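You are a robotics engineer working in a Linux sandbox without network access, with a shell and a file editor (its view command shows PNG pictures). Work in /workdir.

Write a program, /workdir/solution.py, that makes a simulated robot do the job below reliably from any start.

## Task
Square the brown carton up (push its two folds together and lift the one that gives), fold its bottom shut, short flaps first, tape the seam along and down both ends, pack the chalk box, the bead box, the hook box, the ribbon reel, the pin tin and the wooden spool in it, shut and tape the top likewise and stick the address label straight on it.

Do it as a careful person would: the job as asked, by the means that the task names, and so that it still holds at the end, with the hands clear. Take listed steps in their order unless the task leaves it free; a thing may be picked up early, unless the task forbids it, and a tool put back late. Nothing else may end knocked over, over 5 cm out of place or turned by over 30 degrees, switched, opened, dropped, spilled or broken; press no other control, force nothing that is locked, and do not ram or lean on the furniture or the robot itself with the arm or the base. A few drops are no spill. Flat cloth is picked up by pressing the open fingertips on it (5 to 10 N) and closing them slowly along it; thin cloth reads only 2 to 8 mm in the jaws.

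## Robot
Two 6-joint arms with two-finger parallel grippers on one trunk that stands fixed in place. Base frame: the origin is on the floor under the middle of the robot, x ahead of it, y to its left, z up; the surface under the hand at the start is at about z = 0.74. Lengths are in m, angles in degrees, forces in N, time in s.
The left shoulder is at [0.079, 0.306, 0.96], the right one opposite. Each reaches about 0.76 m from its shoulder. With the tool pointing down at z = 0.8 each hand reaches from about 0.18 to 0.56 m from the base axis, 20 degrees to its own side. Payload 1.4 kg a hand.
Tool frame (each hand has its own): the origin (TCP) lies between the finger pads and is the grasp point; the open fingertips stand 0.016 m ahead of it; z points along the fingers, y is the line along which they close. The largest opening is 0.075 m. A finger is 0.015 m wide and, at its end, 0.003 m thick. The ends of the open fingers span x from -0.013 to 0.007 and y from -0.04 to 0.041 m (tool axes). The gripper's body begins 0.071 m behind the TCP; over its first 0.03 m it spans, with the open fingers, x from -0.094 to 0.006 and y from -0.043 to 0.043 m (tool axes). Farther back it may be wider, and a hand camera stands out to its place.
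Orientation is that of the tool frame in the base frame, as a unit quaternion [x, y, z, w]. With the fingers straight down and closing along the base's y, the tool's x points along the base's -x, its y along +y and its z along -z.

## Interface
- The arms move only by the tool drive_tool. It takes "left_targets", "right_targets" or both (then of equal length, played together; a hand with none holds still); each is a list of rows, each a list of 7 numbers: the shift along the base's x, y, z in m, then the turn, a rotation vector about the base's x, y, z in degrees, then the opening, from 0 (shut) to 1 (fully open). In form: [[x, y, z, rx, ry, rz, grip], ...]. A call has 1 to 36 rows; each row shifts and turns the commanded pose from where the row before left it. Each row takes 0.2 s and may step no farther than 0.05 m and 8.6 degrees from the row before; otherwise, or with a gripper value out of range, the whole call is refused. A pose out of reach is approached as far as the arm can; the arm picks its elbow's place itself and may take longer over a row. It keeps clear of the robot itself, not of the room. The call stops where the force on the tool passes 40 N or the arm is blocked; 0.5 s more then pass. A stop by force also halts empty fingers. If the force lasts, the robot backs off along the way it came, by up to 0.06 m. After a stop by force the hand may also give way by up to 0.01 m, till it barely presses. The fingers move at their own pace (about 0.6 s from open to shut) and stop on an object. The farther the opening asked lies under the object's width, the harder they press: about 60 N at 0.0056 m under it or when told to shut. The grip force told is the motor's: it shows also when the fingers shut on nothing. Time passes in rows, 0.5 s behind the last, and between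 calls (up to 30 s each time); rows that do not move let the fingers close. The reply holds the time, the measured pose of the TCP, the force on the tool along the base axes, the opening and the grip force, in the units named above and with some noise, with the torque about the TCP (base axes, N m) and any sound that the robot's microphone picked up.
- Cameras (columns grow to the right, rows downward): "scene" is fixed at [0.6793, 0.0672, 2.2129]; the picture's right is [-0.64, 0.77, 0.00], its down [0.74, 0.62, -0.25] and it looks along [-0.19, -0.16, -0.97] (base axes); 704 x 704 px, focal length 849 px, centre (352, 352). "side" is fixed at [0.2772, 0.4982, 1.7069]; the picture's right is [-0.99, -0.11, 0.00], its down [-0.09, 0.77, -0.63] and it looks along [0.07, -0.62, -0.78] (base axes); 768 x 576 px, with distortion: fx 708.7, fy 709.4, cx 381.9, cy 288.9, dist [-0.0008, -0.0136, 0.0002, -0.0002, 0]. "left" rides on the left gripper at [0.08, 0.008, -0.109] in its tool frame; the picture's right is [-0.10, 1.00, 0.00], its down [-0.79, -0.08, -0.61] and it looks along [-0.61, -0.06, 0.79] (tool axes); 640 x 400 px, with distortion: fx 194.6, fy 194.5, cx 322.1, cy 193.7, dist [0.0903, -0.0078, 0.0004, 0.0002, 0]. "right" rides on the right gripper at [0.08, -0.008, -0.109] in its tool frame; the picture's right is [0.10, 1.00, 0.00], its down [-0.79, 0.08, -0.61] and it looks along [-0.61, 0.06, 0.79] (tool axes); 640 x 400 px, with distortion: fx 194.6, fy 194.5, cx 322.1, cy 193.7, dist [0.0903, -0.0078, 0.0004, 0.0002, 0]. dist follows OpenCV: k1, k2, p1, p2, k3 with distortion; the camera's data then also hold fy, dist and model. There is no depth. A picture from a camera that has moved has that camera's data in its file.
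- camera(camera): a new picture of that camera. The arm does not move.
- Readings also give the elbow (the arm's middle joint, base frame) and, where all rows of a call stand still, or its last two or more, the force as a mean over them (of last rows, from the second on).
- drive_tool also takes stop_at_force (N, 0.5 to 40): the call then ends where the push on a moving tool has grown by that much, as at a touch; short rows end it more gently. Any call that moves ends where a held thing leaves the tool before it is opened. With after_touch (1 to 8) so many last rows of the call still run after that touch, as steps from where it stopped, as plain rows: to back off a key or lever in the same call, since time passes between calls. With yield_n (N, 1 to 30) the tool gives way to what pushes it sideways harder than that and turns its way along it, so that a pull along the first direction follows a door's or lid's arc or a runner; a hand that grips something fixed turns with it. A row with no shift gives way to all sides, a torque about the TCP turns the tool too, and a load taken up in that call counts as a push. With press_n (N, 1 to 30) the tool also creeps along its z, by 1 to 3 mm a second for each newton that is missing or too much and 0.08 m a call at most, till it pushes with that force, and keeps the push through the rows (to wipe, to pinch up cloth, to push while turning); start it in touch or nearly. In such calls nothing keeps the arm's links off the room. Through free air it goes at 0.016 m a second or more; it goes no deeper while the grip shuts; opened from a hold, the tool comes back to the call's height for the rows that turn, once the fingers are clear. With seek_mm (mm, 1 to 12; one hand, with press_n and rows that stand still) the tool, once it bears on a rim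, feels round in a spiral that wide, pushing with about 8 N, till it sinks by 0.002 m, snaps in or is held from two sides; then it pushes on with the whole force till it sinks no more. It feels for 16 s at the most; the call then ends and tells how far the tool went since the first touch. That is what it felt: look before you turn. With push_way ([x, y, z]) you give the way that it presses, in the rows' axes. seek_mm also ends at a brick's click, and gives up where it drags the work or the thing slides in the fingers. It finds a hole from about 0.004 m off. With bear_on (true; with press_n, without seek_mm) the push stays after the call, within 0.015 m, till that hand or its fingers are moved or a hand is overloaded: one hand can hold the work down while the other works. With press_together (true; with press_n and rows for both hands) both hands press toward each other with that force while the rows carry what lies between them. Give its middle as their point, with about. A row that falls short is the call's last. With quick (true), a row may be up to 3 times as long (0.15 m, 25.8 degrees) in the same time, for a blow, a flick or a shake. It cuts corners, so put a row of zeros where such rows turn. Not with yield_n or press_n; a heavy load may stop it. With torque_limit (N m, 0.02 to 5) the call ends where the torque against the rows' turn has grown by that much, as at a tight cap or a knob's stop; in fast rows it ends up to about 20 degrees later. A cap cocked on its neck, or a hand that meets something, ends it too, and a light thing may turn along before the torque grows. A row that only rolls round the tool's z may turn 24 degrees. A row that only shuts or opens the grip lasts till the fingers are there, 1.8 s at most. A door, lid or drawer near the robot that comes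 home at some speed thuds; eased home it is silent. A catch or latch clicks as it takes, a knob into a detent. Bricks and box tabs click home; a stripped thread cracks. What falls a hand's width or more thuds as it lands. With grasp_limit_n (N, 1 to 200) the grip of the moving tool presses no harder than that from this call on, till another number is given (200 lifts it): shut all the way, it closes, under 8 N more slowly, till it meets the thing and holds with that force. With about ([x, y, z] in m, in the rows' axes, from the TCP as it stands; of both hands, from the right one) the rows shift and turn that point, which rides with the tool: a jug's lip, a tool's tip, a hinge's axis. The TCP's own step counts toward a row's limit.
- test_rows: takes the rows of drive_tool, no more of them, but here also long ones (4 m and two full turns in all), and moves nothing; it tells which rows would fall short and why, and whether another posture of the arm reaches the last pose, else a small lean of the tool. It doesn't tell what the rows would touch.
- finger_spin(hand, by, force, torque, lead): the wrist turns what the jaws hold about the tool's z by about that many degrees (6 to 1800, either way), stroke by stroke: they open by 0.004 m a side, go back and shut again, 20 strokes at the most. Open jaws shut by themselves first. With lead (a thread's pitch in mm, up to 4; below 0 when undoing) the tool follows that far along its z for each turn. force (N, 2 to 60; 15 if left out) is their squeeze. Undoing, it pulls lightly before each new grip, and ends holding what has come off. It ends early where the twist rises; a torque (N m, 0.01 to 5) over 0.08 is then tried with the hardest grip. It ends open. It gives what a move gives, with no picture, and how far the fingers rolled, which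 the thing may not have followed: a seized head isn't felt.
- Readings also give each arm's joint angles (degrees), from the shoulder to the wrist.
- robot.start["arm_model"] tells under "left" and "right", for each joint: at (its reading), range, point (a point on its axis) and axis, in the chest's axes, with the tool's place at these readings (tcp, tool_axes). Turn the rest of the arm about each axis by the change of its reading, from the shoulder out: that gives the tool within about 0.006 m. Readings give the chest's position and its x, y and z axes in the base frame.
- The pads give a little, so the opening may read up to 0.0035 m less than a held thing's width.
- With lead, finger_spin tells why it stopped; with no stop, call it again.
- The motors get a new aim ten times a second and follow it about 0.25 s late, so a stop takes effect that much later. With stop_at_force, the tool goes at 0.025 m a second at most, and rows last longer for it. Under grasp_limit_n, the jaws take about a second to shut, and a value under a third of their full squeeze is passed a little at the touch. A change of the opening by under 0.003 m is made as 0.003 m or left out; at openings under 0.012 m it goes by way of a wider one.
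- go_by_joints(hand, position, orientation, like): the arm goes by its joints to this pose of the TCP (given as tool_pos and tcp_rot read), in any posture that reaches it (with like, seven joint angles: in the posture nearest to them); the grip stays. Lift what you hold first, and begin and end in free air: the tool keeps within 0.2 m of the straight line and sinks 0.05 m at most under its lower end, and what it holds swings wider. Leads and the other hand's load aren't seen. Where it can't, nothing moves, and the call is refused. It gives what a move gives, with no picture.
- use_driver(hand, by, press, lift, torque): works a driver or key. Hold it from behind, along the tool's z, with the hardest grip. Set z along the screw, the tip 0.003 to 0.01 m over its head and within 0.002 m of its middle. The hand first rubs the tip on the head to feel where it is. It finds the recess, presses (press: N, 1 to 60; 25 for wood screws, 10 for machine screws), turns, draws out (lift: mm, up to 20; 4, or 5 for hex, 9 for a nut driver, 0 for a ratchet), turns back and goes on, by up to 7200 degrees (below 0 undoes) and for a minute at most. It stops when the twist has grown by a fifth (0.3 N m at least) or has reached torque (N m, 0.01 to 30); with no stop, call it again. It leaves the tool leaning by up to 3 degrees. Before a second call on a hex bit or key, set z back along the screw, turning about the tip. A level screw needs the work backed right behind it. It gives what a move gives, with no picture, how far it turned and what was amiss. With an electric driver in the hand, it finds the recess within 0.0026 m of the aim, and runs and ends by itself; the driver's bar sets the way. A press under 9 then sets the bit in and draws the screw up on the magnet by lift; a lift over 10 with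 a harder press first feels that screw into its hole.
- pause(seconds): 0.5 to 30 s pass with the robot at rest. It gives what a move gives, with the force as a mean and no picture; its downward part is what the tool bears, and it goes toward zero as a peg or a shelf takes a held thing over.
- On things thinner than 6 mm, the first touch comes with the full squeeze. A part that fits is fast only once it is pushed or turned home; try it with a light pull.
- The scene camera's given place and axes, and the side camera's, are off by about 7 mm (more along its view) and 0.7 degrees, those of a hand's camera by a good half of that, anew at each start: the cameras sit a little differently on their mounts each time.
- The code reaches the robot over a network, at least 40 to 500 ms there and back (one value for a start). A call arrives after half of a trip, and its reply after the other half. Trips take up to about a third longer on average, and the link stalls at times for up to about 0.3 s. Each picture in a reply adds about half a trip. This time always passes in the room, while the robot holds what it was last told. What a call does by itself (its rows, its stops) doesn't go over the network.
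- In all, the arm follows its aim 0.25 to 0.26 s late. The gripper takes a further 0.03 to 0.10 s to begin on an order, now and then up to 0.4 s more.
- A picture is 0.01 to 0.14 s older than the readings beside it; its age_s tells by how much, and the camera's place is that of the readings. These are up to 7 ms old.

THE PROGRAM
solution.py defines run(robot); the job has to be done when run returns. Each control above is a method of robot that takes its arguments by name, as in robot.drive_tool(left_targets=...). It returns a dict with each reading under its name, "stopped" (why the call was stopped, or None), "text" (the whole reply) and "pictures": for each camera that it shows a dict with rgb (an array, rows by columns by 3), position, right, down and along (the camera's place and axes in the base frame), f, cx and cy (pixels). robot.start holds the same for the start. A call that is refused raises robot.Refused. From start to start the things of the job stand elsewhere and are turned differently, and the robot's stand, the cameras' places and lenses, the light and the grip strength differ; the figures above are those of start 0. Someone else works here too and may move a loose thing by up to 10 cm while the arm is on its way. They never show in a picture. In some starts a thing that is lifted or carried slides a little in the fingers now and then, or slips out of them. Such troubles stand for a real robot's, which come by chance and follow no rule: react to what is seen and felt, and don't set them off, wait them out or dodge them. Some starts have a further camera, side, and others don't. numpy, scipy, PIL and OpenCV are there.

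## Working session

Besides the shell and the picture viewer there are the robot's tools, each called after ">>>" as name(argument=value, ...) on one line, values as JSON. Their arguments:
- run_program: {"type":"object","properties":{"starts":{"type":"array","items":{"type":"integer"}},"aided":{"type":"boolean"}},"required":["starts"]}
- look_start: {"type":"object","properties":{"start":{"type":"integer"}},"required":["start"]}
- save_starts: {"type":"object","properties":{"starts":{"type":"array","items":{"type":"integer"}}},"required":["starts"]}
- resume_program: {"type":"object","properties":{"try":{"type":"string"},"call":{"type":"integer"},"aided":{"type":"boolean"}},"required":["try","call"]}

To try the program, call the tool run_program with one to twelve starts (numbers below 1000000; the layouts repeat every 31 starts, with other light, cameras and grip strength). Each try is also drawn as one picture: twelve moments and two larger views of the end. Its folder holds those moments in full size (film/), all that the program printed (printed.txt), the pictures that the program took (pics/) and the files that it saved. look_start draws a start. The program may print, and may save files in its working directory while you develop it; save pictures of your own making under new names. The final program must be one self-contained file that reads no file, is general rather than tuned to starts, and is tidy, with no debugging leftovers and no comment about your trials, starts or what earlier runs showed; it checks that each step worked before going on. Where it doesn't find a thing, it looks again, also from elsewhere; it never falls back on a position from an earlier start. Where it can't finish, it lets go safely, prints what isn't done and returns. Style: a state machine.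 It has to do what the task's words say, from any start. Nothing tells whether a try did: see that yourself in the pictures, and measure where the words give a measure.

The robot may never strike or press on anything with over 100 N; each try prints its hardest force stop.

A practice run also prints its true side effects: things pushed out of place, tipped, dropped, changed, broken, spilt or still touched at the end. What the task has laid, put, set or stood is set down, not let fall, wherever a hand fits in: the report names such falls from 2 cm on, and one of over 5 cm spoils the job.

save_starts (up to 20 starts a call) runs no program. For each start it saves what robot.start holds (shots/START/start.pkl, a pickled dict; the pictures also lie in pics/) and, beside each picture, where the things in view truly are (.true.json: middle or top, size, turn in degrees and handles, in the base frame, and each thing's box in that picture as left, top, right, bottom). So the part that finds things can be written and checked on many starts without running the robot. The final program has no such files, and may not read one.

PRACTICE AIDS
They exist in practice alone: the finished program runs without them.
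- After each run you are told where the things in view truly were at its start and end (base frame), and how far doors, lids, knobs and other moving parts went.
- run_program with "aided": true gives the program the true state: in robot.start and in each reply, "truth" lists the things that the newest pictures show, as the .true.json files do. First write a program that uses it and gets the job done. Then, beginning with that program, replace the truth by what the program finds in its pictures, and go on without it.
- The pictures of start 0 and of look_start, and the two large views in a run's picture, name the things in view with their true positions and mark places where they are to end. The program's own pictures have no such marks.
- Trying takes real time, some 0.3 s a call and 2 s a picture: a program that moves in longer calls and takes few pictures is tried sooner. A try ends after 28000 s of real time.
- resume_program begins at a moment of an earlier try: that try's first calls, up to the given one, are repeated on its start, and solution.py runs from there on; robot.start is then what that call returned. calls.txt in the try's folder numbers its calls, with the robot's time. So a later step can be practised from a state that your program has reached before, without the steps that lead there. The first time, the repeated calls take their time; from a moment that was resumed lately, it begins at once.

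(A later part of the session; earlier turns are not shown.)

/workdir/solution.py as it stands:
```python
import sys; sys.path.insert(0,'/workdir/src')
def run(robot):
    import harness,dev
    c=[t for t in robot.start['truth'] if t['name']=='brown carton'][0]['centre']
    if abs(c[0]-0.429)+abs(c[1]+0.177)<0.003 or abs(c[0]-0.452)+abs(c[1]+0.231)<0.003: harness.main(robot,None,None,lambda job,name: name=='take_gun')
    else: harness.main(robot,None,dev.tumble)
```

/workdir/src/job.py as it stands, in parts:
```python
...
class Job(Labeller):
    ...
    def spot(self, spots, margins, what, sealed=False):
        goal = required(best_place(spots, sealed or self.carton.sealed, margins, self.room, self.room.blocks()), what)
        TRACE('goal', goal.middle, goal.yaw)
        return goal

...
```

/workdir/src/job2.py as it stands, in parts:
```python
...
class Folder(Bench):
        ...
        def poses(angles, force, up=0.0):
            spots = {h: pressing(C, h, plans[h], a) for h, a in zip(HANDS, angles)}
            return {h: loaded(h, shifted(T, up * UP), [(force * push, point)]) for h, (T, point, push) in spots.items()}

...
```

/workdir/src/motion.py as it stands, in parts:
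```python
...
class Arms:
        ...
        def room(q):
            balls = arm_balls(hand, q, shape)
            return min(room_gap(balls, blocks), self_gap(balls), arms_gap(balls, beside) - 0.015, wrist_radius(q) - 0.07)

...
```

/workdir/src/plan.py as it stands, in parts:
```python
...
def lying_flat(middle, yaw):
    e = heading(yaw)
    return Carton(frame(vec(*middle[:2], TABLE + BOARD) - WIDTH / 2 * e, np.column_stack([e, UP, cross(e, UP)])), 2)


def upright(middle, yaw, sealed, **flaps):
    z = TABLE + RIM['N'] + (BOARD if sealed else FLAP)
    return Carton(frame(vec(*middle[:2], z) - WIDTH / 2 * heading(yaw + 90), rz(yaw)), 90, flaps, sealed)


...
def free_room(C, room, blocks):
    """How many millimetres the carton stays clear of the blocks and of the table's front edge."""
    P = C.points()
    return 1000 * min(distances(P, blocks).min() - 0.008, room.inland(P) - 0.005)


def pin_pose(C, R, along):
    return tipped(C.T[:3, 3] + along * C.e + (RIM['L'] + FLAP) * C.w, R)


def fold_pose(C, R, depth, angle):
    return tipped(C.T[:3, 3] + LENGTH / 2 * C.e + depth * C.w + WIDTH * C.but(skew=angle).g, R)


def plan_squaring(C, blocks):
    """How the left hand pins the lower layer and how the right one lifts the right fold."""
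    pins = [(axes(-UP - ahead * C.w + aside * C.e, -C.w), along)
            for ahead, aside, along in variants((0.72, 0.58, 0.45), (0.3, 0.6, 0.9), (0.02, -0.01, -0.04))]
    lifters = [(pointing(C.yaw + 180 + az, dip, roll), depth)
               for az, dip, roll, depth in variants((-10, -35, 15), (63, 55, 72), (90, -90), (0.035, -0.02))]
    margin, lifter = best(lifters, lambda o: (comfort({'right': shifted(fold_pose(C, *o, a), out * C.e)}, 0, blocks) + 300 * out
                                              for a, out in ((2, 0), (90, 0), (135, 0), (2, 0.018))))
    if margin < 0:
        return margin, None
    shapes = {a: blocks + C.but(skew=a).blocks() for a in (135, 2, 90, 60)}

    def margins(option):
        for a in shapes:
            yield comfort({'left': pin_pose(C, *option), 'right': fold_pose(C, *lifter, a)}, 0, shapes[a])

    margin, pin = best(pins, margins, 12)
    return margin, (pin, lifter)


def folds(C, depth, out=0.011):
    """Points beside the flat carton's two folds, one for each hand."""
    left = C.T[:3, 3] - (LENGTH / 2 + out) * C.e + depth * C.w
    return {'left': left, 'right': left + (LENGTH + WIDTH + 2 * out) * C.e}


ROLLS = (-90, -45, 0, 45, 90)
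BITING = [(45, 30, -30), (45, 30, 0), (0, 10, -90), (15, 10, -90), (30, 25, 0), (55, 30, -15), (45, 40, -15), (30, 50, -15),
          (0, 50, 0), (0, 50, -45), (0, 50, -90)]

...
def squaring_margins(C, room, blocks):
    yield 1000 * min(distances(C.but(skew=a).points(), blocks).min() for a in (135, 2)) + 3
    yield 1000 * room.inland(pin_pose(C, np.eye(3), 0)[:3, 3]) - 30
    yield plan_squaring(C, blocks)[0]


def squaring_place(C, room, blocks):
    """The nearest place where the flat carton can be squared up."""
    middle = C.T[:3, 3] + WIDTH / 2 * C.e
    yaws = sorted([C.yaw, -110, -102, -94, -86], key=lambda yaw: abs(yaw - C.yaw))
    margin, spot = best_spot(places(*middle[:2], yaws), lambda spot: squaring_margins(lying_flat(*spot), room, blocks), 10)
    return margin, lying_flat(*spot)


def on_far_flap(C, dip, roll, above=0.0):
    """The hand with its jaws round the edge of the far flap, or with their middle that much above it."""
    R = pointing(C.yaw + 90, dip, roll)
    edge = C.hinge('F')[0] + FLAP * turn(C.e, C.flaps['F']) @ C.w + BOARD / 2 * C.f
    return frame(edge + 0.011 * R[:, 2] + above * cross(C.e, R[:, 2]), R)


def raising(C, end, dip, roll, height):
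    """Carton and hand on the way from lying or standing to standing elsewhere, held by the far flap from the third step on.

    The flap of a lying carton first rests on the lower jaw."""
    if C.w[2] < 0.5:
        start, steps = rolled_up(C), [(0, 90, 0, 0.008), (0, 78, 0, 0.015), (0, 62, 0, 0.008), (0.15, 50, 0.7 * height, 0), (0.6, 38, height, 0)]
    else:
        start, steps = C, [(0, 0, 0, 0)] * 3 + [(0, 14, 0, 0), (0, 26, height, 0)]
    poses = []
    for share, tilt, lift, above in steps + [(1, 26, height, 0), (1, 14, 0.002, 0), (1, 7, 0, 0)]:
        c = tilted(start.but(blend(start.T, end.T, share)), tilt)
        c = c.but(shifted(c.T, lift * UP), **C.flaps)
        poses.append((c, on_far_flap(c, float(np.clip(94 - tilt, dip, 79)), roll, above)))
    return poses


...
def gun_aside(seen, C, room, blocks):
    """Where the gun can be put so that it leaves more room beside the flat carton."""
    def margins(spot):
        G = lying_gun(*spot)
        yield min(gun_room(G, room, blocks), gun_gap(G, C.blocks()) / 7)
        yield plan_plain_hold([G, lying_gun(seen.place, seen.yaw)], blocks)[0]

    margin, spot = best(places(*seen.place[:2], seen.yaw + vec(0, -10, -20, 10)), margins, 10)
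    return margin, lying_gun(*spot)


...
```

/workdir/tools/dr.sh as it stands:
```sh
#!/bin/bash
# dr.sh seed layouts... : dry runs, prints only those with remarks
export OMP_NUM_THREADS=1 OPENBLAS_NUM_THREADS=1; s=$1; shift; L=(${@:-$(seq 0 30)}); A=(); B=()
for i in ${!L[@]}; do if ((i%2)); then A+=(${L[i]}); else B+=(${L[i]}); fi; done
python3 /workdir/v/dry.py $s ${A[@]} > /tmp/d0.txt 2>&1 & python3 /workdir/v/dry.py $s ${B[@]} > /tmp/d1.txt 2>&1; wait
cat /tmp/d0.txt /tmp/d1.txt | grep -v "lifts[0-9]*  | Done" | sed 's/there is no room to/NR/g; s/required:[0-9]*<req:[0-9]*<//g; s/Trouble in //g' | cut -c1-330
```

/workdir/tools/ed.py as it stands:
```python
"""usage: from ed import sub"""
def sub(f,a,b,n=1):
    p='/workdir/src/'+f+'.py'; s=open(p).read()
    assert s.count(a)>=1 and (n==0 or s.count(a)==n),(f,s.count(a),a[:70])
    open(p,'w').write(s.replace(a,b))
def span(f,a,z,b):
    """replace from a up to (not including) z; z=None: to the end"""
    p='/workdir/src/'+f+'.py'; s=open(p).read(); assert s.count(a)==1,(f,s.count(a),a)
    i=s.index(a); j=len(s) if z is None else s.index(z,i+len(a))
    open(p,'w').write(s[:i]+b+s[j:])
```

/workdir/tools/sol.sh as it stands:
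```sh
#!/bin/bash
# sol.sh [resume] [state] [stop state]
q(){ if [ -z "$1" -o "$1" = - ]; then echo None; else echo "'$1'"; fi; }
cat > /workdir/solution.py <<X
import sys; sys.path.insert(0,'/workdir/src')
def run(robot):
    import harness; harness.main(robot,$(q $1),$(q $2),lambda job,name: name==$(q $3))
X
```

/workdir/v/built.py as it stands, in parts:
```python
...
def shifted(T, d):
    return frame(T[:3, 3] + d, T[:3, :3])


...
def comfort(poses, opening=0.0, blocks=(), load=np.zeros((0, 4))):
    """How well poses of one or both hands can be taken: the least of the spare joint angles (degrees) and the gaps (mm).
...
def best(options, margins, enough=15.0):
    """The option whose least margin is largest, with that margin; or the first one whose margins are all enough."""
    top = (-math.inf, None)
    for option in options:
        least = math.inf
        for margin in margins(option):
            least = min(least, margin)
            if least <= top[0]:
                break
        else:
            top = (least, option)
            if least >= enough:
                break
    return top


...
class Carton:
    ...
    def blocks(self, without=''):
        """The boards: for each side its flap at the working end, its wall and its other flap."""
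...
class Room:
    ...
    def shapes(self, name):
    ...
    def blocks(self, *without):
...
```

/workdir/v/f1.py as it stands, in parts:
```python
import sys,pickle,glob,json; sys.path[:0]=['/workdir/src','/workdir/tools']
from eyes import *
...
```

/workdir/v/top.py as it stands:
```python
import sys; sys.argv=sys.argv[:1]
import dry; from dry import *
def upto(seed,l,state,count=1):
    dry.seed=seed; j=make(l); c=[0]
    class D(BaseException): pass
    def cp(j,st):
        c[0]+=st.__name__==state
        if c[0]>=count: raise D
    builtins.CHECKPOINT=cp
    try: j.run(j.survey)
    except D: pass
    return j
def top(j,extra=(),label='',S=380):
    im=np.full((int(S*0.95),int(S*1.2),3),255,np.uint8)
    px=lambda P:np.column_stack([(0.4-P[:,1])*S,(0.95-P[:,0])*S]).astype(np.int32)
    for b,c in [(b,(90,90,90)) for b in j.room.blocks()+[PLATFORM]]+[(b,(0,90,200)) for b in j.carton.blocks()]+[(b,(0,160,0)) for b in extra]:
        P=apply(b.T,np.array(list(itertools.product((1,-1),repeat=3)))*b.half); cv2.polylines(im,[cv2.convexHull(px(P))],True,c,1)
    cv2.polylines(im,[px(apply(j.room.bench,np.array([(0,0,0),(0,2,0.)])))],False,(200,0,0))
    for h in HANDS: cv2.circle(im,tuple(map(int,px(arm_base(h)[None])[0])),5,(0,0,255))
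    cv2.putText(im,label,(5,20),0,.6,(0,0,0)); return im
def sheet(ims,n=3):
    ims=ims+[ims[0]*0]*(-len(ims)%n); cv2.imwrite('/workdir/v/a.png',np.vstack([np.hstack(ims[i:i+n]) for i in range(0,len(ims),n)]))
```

```bash
cd /workdir; cat > /tmp/e.py <<'X'
import sys; sys.path.insert(0,'/workdir/tools')
from ed import *
span('plan','''    margin, lifter = best(lifters, lambda o: (comfort({'right': shifted(fold_pose''','''def folds(C''','''    shapes = {a: blocks + C.but(skew=a).blocks() for a in (135, 2, 90, 60)}

    def plan_pin(lifter):
        return best(pins, lambda pin: (comfort({'left': pin_pose(C, *pin), 'right': fold_pose(C, *lifter, a)}, 0, shapes[a]) for a in shapes), 12)

    def margins(lifter):
        yield most
        for a, out in ((2, 0), (90, 0), (135, 0), (2, 0.018)):
            yield comfort({'right': shifted(fold_pose(C, *lifter, a), out * C.e)}, 0, shapes[a]) + 300 * out
        yield plan_pin(lifter)[0]

    most = best(pins, lambda pin: (comfort({'left': pin_pose(C, *pin)}, 0, shapes[a]) for a in shapes), 12)[0]
    if most < 0:
        return most, None
    margin, lifter = best(lifters, margins, 12)
    return margin, (plan_pin(lifter)[1], lifter)


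''')
sub('plan','''        poses.append((c, on_far_flap(c, float(np.clip(94 - tilt, dip, 79)), roll, above)))''','''        poses.append((c, on_far_flap(c, float(np.clip(94 - tilt, dip, 79 if poses else 69)), roll, above)))''')
X
python3 /tmp/e.py; cd v; export OMP_NUM_THREADS=1 OPENBLAS_NUM_THREADS=1; cat > t8.py <<'X'
from top import *
bp=J.best_place
def bp2(spots,sealed,margins,room,blocks,**k):
    t=time.process_time(); m,C=bp(spots,sealed,margins,room,blocks,**k)
    def low(C): return min([free_room(C,room,blocks)+8]+list(margins(C,blocks)))
    rob=[round(low(upright(C.middle[:2]+d[:2],C.yaw+d[2],sealed))) for d in np.array([(.007,0,0),(-.007,0,0),(0,.007,0),(0,-.007,0),(0,0,3),(0,0,-3)])]
    print('  ',{id(FOLDING_SPOTS):'fold',id(SEALING_SPOTS):'seal',id(SWINGING_SPOTS):'swing',id(PACKING_SPOTS):'pack'}[id(spots)],round(m,1),np.round(C.middle[:2],3),round(C.yaw),rob,'cpu%.1f'%(time.process_time()-t)); return m,C
J.best_place=bp2
for seed,l in ((3,8),(2,8),(2,0),(3,1),(4,25),(5,13)):
    print(seed,l); upto(seed,l,'stick_label')
X
python3 t8.py
```

```text
3 8
   fold 10.8 [ 0.447 -0.23 ] -83 [-21, 11, 10, 11, 11, 11] cpu4.5
   fold 10.8 [ 0.447 -0.237] -86 [7, 11, 11, 5, 11, 9] cpu4.5
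   seal 18.8 [ 0.495 -0.22 ] -52 [19, 18, 18, 17, 19, 18] cpu0.1
   pack 11.0 [ 0.46 -0.22] -78 [11, 11, 11, 11, 11, 11] cpu1.0
   swing 14.8 [ 0.5 -0.2] -76 [16, 14, 15, 14, 14, 16] cpu0.2
   pack 11.0 [ 0.46 -0.22] -78 [11, 11, 11, 11, 11, 11] cpu1.2
   seal 13.4 [ 0.495 -0.22 ] -52 [14, 13, 12, 10, 14, 12] cpu0.1
2 8
Trouble in square: there is no room to square the carton
     at required:12<req:53<open_up:83
   fold 10.8 [ 0.447 -0.216] -89 [9, 11, 11, 11, 10, 10] cpu4.6
   seal 17.5 [ 0.495 -0.22 ] -52 [17, 17, 17, 19, 17, 17] cpu0.1
   pack 11.0 [ 0.46 -0.22] -78 [11, 11, 11, 11, 11, 11] cpu0.9
   swing 13.9 [ 0.5 -0.2] -76 [15, 13, 14, 13, 13, 15] cpu0.2
   pack 11.0 [ 0.46 -0.22] -78 [11, 11, 11, 11, 11, 11] cpu1.2
   seal 12.5 [ 0.495 -0.22 ] -52 [13, 12, 11, 10, 11, 11] cpu0.1
2 0
   fold 7.8 [ 0.42 -0.23] -78 [8, 8, 8, 8, 8, 8] cpu4.2
   seal 17.4 [ 0.475 -0.22 ] -52 [18, 17, 17, 18, 17, 17] cpu0.1
   pack 11.0 [ 0.44 -0.22] -72 [11, 11, 11, 11, 11, 11] cpu0.6
   swing 12.2 [ 0.5  -0.22] -76 [12, 12, 12, 12, 12, 12] cpu0.3
   pack 11.0 [ 0.44 -0.22] -72 [11, 11, 11, 11, 11, 11] cpu0.8
   seal 11.3 [ 0.475 -0.22 ] -52 [12, 10, 10, 12, 10, 11] cpu0.1
3 1
   fold 4.9 [ 0.454 -0.223] -89 [-2, 6, 11, -2, 7, 1] cpu5.4
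   seal 16.6 [ 0.515 -0.22 ] -52 [19, 18, 19, 19, 18, 13] cpu0.1
   pack 11.0 [ 0.48 -0.22] -78 [11, 11, 11, 11, 11, 11] cpu1.3
   swing 14.6 [ 0.5 -0.2] -76 [15, 14, 9, 14, 14, 16] cpu0.2
   pack 11.0 [ 0.48 -0.22] -78 [11, 11, 11, 11, 11, 11] cpu1.6
   seal 16.3 [ 0.515 -0.22 ] -52 [16, 16, 16, 17, 16, 16] cpu0.2
4 25
   fold 11.0 [ 0.44 -0.17] -78 [11, 11, 11, 11, 11, 11] cpu0.7
   seal 14.2 [ 0.475 -0.22 ] -52 [19, 16, 19, 16, 19, 17] cpu0.1
   pack 11.0 [ 0.46 -0.22] -72 [11, 11, 11, 11, 11, 11] cpu0.8
   swing 12.4 [ 0.5 -0.2] -76 [13, 13, 13, 14, 15, 14] cpu0.2
   pack 11.0 [ 0.46 -0.22] -72 [11, 11, 11, 11, 11, 11] cpu1.0
   seal 13.9 [ 0.535 -0.18 ] -47 [16, 10, 15, 12, 16, 9] cpu0.4
5 13
   fold 11.0 [ 0.42 -0.17] -78 [11, 11, 11, 11, 11, 11] cpu0.5
   seal 14.5 [ 0.455 -0.22 ] -52 [17, 13, 14, 15, 15, 16] cpu0.1
   pack 11.0 [ 0.44 -0.2 ] -72 [11, 11, 11, 11, 11, 11] cpu0.8
   swing 14.1 [ 0.5 -0.2] -84 [15, 14, 15, 9, 12, 17] cpu0.2
   pack 11.0 [ 0.44 -0.2 ] -72 [11, 11, 11, 11, 11, 11] cpu0.9
   seal 11.1 [ 0.468 -0.22 ] -57 [12, 10, 10, 12, 12, 10] cpu0.9
```

```bash
cd /workdir; sed -n 1,234p src/kin.py | grep -v '^$' | sed -n 60,200p
```

```text
    T[:3, 3] = p
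    if R is not None:
        T[:3, :3] = R
    return T
def inv(T):
    return frame(-T[:3, :3].T @ T[:3, 3], T[:3, :3].T)
def apply(T, P):
    return np.asarray(P, float) @ T[:3, :3].T + T[:3, 3]
def shifted(T, d):
    return frame(T[:3, 3] + d, T[:3, :3])
def backed(T, distance):
    return shifted(T, -distance * T[:3, 2])
def about(p, R):
    """The motion that turns by R about the point p."""
    return frame(p - R @ p, R)
def axes(z, y):
    """Tool orientation with its z along z and its y as near to y as may be."""
    z = unit(z)
    y = unit(np.asarray(y, float) - z * np.dot(y, z))
    return np.column_stack([cross(y, z), y, z])
def pointing(az, dip, roll=0.0):
    """Tool orientation that points along a heading; with no roll the fingers close level and the camera is below."""
    return rz(az) @ ry(90 + dip) @ rz(roll)
def blend(A, B, s):
    return frame(A[:3, 3] + s * (B[:3, 3] - A[:3, 3]), spin(s * rotvec(B[:3, :3] @ A[:3, :3].T)) @ A[:3, :3])
def gap(A, B):
    return np.linalg.norm(B[:3, 3] - A[:3, 3]), np.linalg.norm(rotvec(B[:3, :3] @ A[:3, :3].T))
# Where the arms stand by their readings; where they truly do and how far their joints are off, once that is measured.
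READ_BASES = {hand: frame((0.06, 0.3 * SIDE[hand], 0.96)) for hand in HANDS}
BASES, OFFSETS = dict(READ_BASES), dict.fromkeys(HANDS, 0.0)
def arm_base(hand):
    return BASES[hand][:3, 3]
def joints_of(hand, angles):
    """The six joint angles, with the same senses for both arms, from a reading."""
    s = -SIDE[hand]
    a = angles
    return vec(s * a[0], a[1], a[3], a[4], -s * (a[5] - 90), s * a[6])
def chain(base, q):
    """Frames of shoulder, elbow, wrist pitch, wrist yaw and tool."""
    shoulder = base @ frame(R=rz(q[0])) @ frame((0.02, 0, 0), ry(q[1]))
    elbow = shoulder @ frame((0, 0, UPPER), ry(q[2] - 90))
    pitch = elbow @ frame((FORE[0], 0, FORE[1]), ry(q[3]))
    yaw = pitch @ frame((WRIST, 0, 0), rz(q[4]))
    tool = yaw @ frame(R=rx(q[5])) @ frame((HAND, 0, -CRANK), TOOL_IN_WRIST)
    return shoulder, elbow, pitch, yaw, tool
def fk(hand, q):
    return chain(BASES[hand], q)[-1]
def solve(base, T):
    """Joint angles (elbow up) that take the tool to a pose or as near as may be, and by how much it falls short."""
    R = base[:3, :3].T @ T[:3, :3]
    w = (T[:3, 3] - base[:3, 3]) @ base[:3, :3] - HAND * R[:, 2] - CRANK * R[:, 0]
    q1 = azimuth(w)
    M = rz(-q1) @ R @ TOOL_IN_WRIST.T
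    pitch = math.atan2(-M[2, 0], M[0, 0])
    q5, q6 = math.degrees(math.asin(max(-1.0, min(1.0, M[1, 0])))), math.degrees(math.atan2(-M[1, 2], M[1, 1]))
    r = math.hypot(w[0], w[1]) - 0.02 - WRIST * math.cos(pitch)
    z = w[2] + WRIST * math.sin(pitch)
    fore, far = math.hypot(*FORE), math.hypot(r, z)
    c = max(-1.0, (min(far, STRETCH) ** 2 - UPPER ** 2 - fore ** 2) / (2 * UPPER * fore))
    bend = math.acos(c)
    q2 = math.degrees(math.atan2(r, z) - math.atan2(fore * math.sin(bend), UPPER + fore * c))
    q3 = math.degrees(bend + math.atan2(FORE[1], FORE[0]))
    return vec(q1, q2, q3, wrap(math.degrees(pitch) - q2 - q3 + 90), q5, q6), far - STRETCH
def ik(hand, T):
    """Joint angles for a tool pose, or None beyond the arm's length."""
    q, short = solve(BASES[hand], T)
    return None if short > 0 else q
def reach(hand, T):
    q, short = solve(BASES[hand], T)
    if short > 0.015:
        raise Trouble('a pose is out of the reach of the %s arm' % hand)
    return q
def wrist_radius(q):
    """How far the wrist stands out from the axis of the first joint."""
    (_, upper), (c, s), (hand, _) = cos_sin(q[1]), cos_sin(q[1] + q[2] - 90), cos_sin(q[1] + q[2] + q[3] - 90)
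    return 0.02 + UPPER * upper + FORE[0] * c + FORE[1] * s + WRIST * hand
def spare(hand, q):
    """Degrees that the joints have to spare; negative where a pose is out of reach."""
    if q is None:
        return -90.0
    read = q - OFFSETS[hand]
    return float(min((read - Q_LOW).min(), (Q_HIGH - read).min(), q[2] - 26.0, 500 * (wrist_radius(q) - 0.07)))
def joint_axes(hand, q):
    """A point on the axis of each joint, and the axes."""
    shoulder, elbow, pitch, yaw, _ = chain(BASES[hand], q)
    points = [arm_base(hand)] + [T[:3, 3] for T in (shoulder, elbow, pitch, yaw, yaw)]
    return np.array(points), np.array([UP, shoulder[:3, 1], elbow[:3, 1], pitch[:3, 1], yaw[:3, 2], yaw[:3, 0]])
GIVE_READ = 1 / vec(4.5, 4.5, 4.5, 0.28, 0.28, 0.21)
GIVE_UNREAD = vec(0.05, 0.05, 0.08, 0.5, 1.35, 0.3)
def loaded(hand, T, pushes, give=GIVE_READ + GIVE_UNREAD):
    """The command under which the soft joints hold the tool at T while it pushes with (force, point) pairs."""
    q = reach(hand, T)
    points, ways = joint_axes(hand, q)
    return fk(hand, q + give * sum((np.cross(p - points, f) * ways).sum(axis=1) for f, p in pushes))
def TRACE(*a):
    print('   ', *[np.round(x, 4) if isinstance(x, (float, np.ndarray)) else x for x in a])
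```

```bash
cd /workdir; cat > /tmp/e.py <<'X'
import sys; sys.path.insert(0,'/workdir/tools')
from ed import *
sub('body','if least <= top[0]:','if least <= top[0] + 0.02:')
span('kin','def joints_of','def chain','')
X
python3 /tmp/e.py; grep -n "joints_of" -r src v tools | head -3; grep -n strain src/*.py; cd v; export OMP_NUM_THREADS=1 OPENBLAS_NUM_THREADS=1; cat > t8.py <<'X'
from top import *
j=upto(2,8,'square'); C=j.carton; b=j.room.blocks(); print(C.middle,C.yaw,np.round(list(squaring_margins(C,j.room,b))))
mid=C.T[:3,3]+WIDTH/2*C.e
for dx in (-.02,-.01,0,.01): print(dx,[round(plan_squaring(lying_flat(mid+(dx,dy,0),C.yaw),b)[0]) for dy in (-.01,0,.01,.02)],[round(plan_squaring(lying_flat(mid+(dx,0,0),C.yaw+dy),b)[0]) for dy in (-8,-4,4)])
X
python3 t8.py
```

```text
src/dev0.py:11:    def q(s,h): return joints_of(h,s.last[h+'_joint angles'])
v/built.py:156:def joints_of(hand, angles):
v/c1.py:9:    B=[arm_balls(h,joints_of(h,r[h+'_joint angles']),hand_balls(r[h+'_grip_width'])[:-4 if h==c else None]) for h in HANDS]; v.hidden=np.vstack(B)
src/vision.py:226:        self.strain, self.x, self.P = float(x @ x), x, P
[ 0.525 -0.283  0.746] -85.74957075889014 [ 19.  32. -31.]
-0.02 [15, 14, 15, 15] [13, 15, -69]
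-0.01 [7, 13, 15, 15] [14, 15, -69]
0 [-72, -31, 10, 14] [14, 15, -86]
0.01 [-85, -74, -75, 3] [13, 14, -86]grep: src/__pycache__/kin.cpython-313.pyc: binary file matches
grep: src/__pycache__/dev0.cpython-313.pyc: binary file matches
```

```bash
cd /workdir; cat > /tmp/e.py <<'X'
import sys; sys.path.insert(0,'/workdir/tools')
from ed import *
sub('vision','self.strain, self.x, self.P = float(x @ x), x, P','self.x, self.P = x, P')
sub('plan','''    """The nearest place where the flat carton can be squared up."""
''','''    """The nearest place where the flat carton can be squared up, even if it ends a little turned."""
    def margins(spot):
        yield from squaring_margins(lying_flat(*spot), room, blocks)
        yield plan_squaring(lying_flat(spot[0], spot[1] + 3), blocks)[0] + 4

''')
sub('plan','lambda spot: squaring_margins(lying_flat(*spot), room, blocks), 10)','margins, 10)')
X
python3 /tmp/e.py; head -12 src/kin.py; cat src/head.txt; time tools/dr.sh 4
```

```text
import collections
import copy
import functools
import itertools
import math
import numpy as np
import cv2
from scipy.spatial.transform import Rotation as Rot

TABLE = 0.74
UP = np.array([0.0, 0.0, 1.0])
HANDS = ('left', 'right')
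"""Squares up a flat carton, shuts and tapes its bottom, packs it, shuts and tapes its top and labels it.

The file runs from the general to the particular: arm and carton geometry, vision, planning, motion, the single
skills and, at the end, the state machine that strings them together. Lengths are in metres, angles in degrees,
forces in newtons, and poses are 4 x 4 matrices in the base frame.
"""
3 t1448 cpu8 lifts12 nowatch | Done.
13 t1418 cpu10 lifts12 hold the carton 2 | Done.
25 t1442 cpu9 lifts12 nowatch | Done.
27 t1420 cpu12 lifts10 hold the carton 3 | Done.
real	2m18.052s
user	4m32.320s
sys	0m0.084s
```

```bash
cd /workdir; python3 - <<'X'
import sys; sys.path.insert(0,'/workdir/tools')
from ed import *
sub('kin','''import math
import numpy as np
import cv2
from scipy.spatial.transform import Rotation as Rot

TABLE''','''import math

import cv2
import numpy as np
from scipy.spatial.transform import Rotation as Rot


# ---------------------------------------------------------------- poses and the arms' joints

TABLE''')
X
tools/sol.sh; cp -r src bak/src097; cat solution.py
```

```text
import sys; sys.path.insert(0,'/workdir/src')
def run(robot):
    import harness; harness.main(robot,None,None,lambda job,name: name==None)
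```

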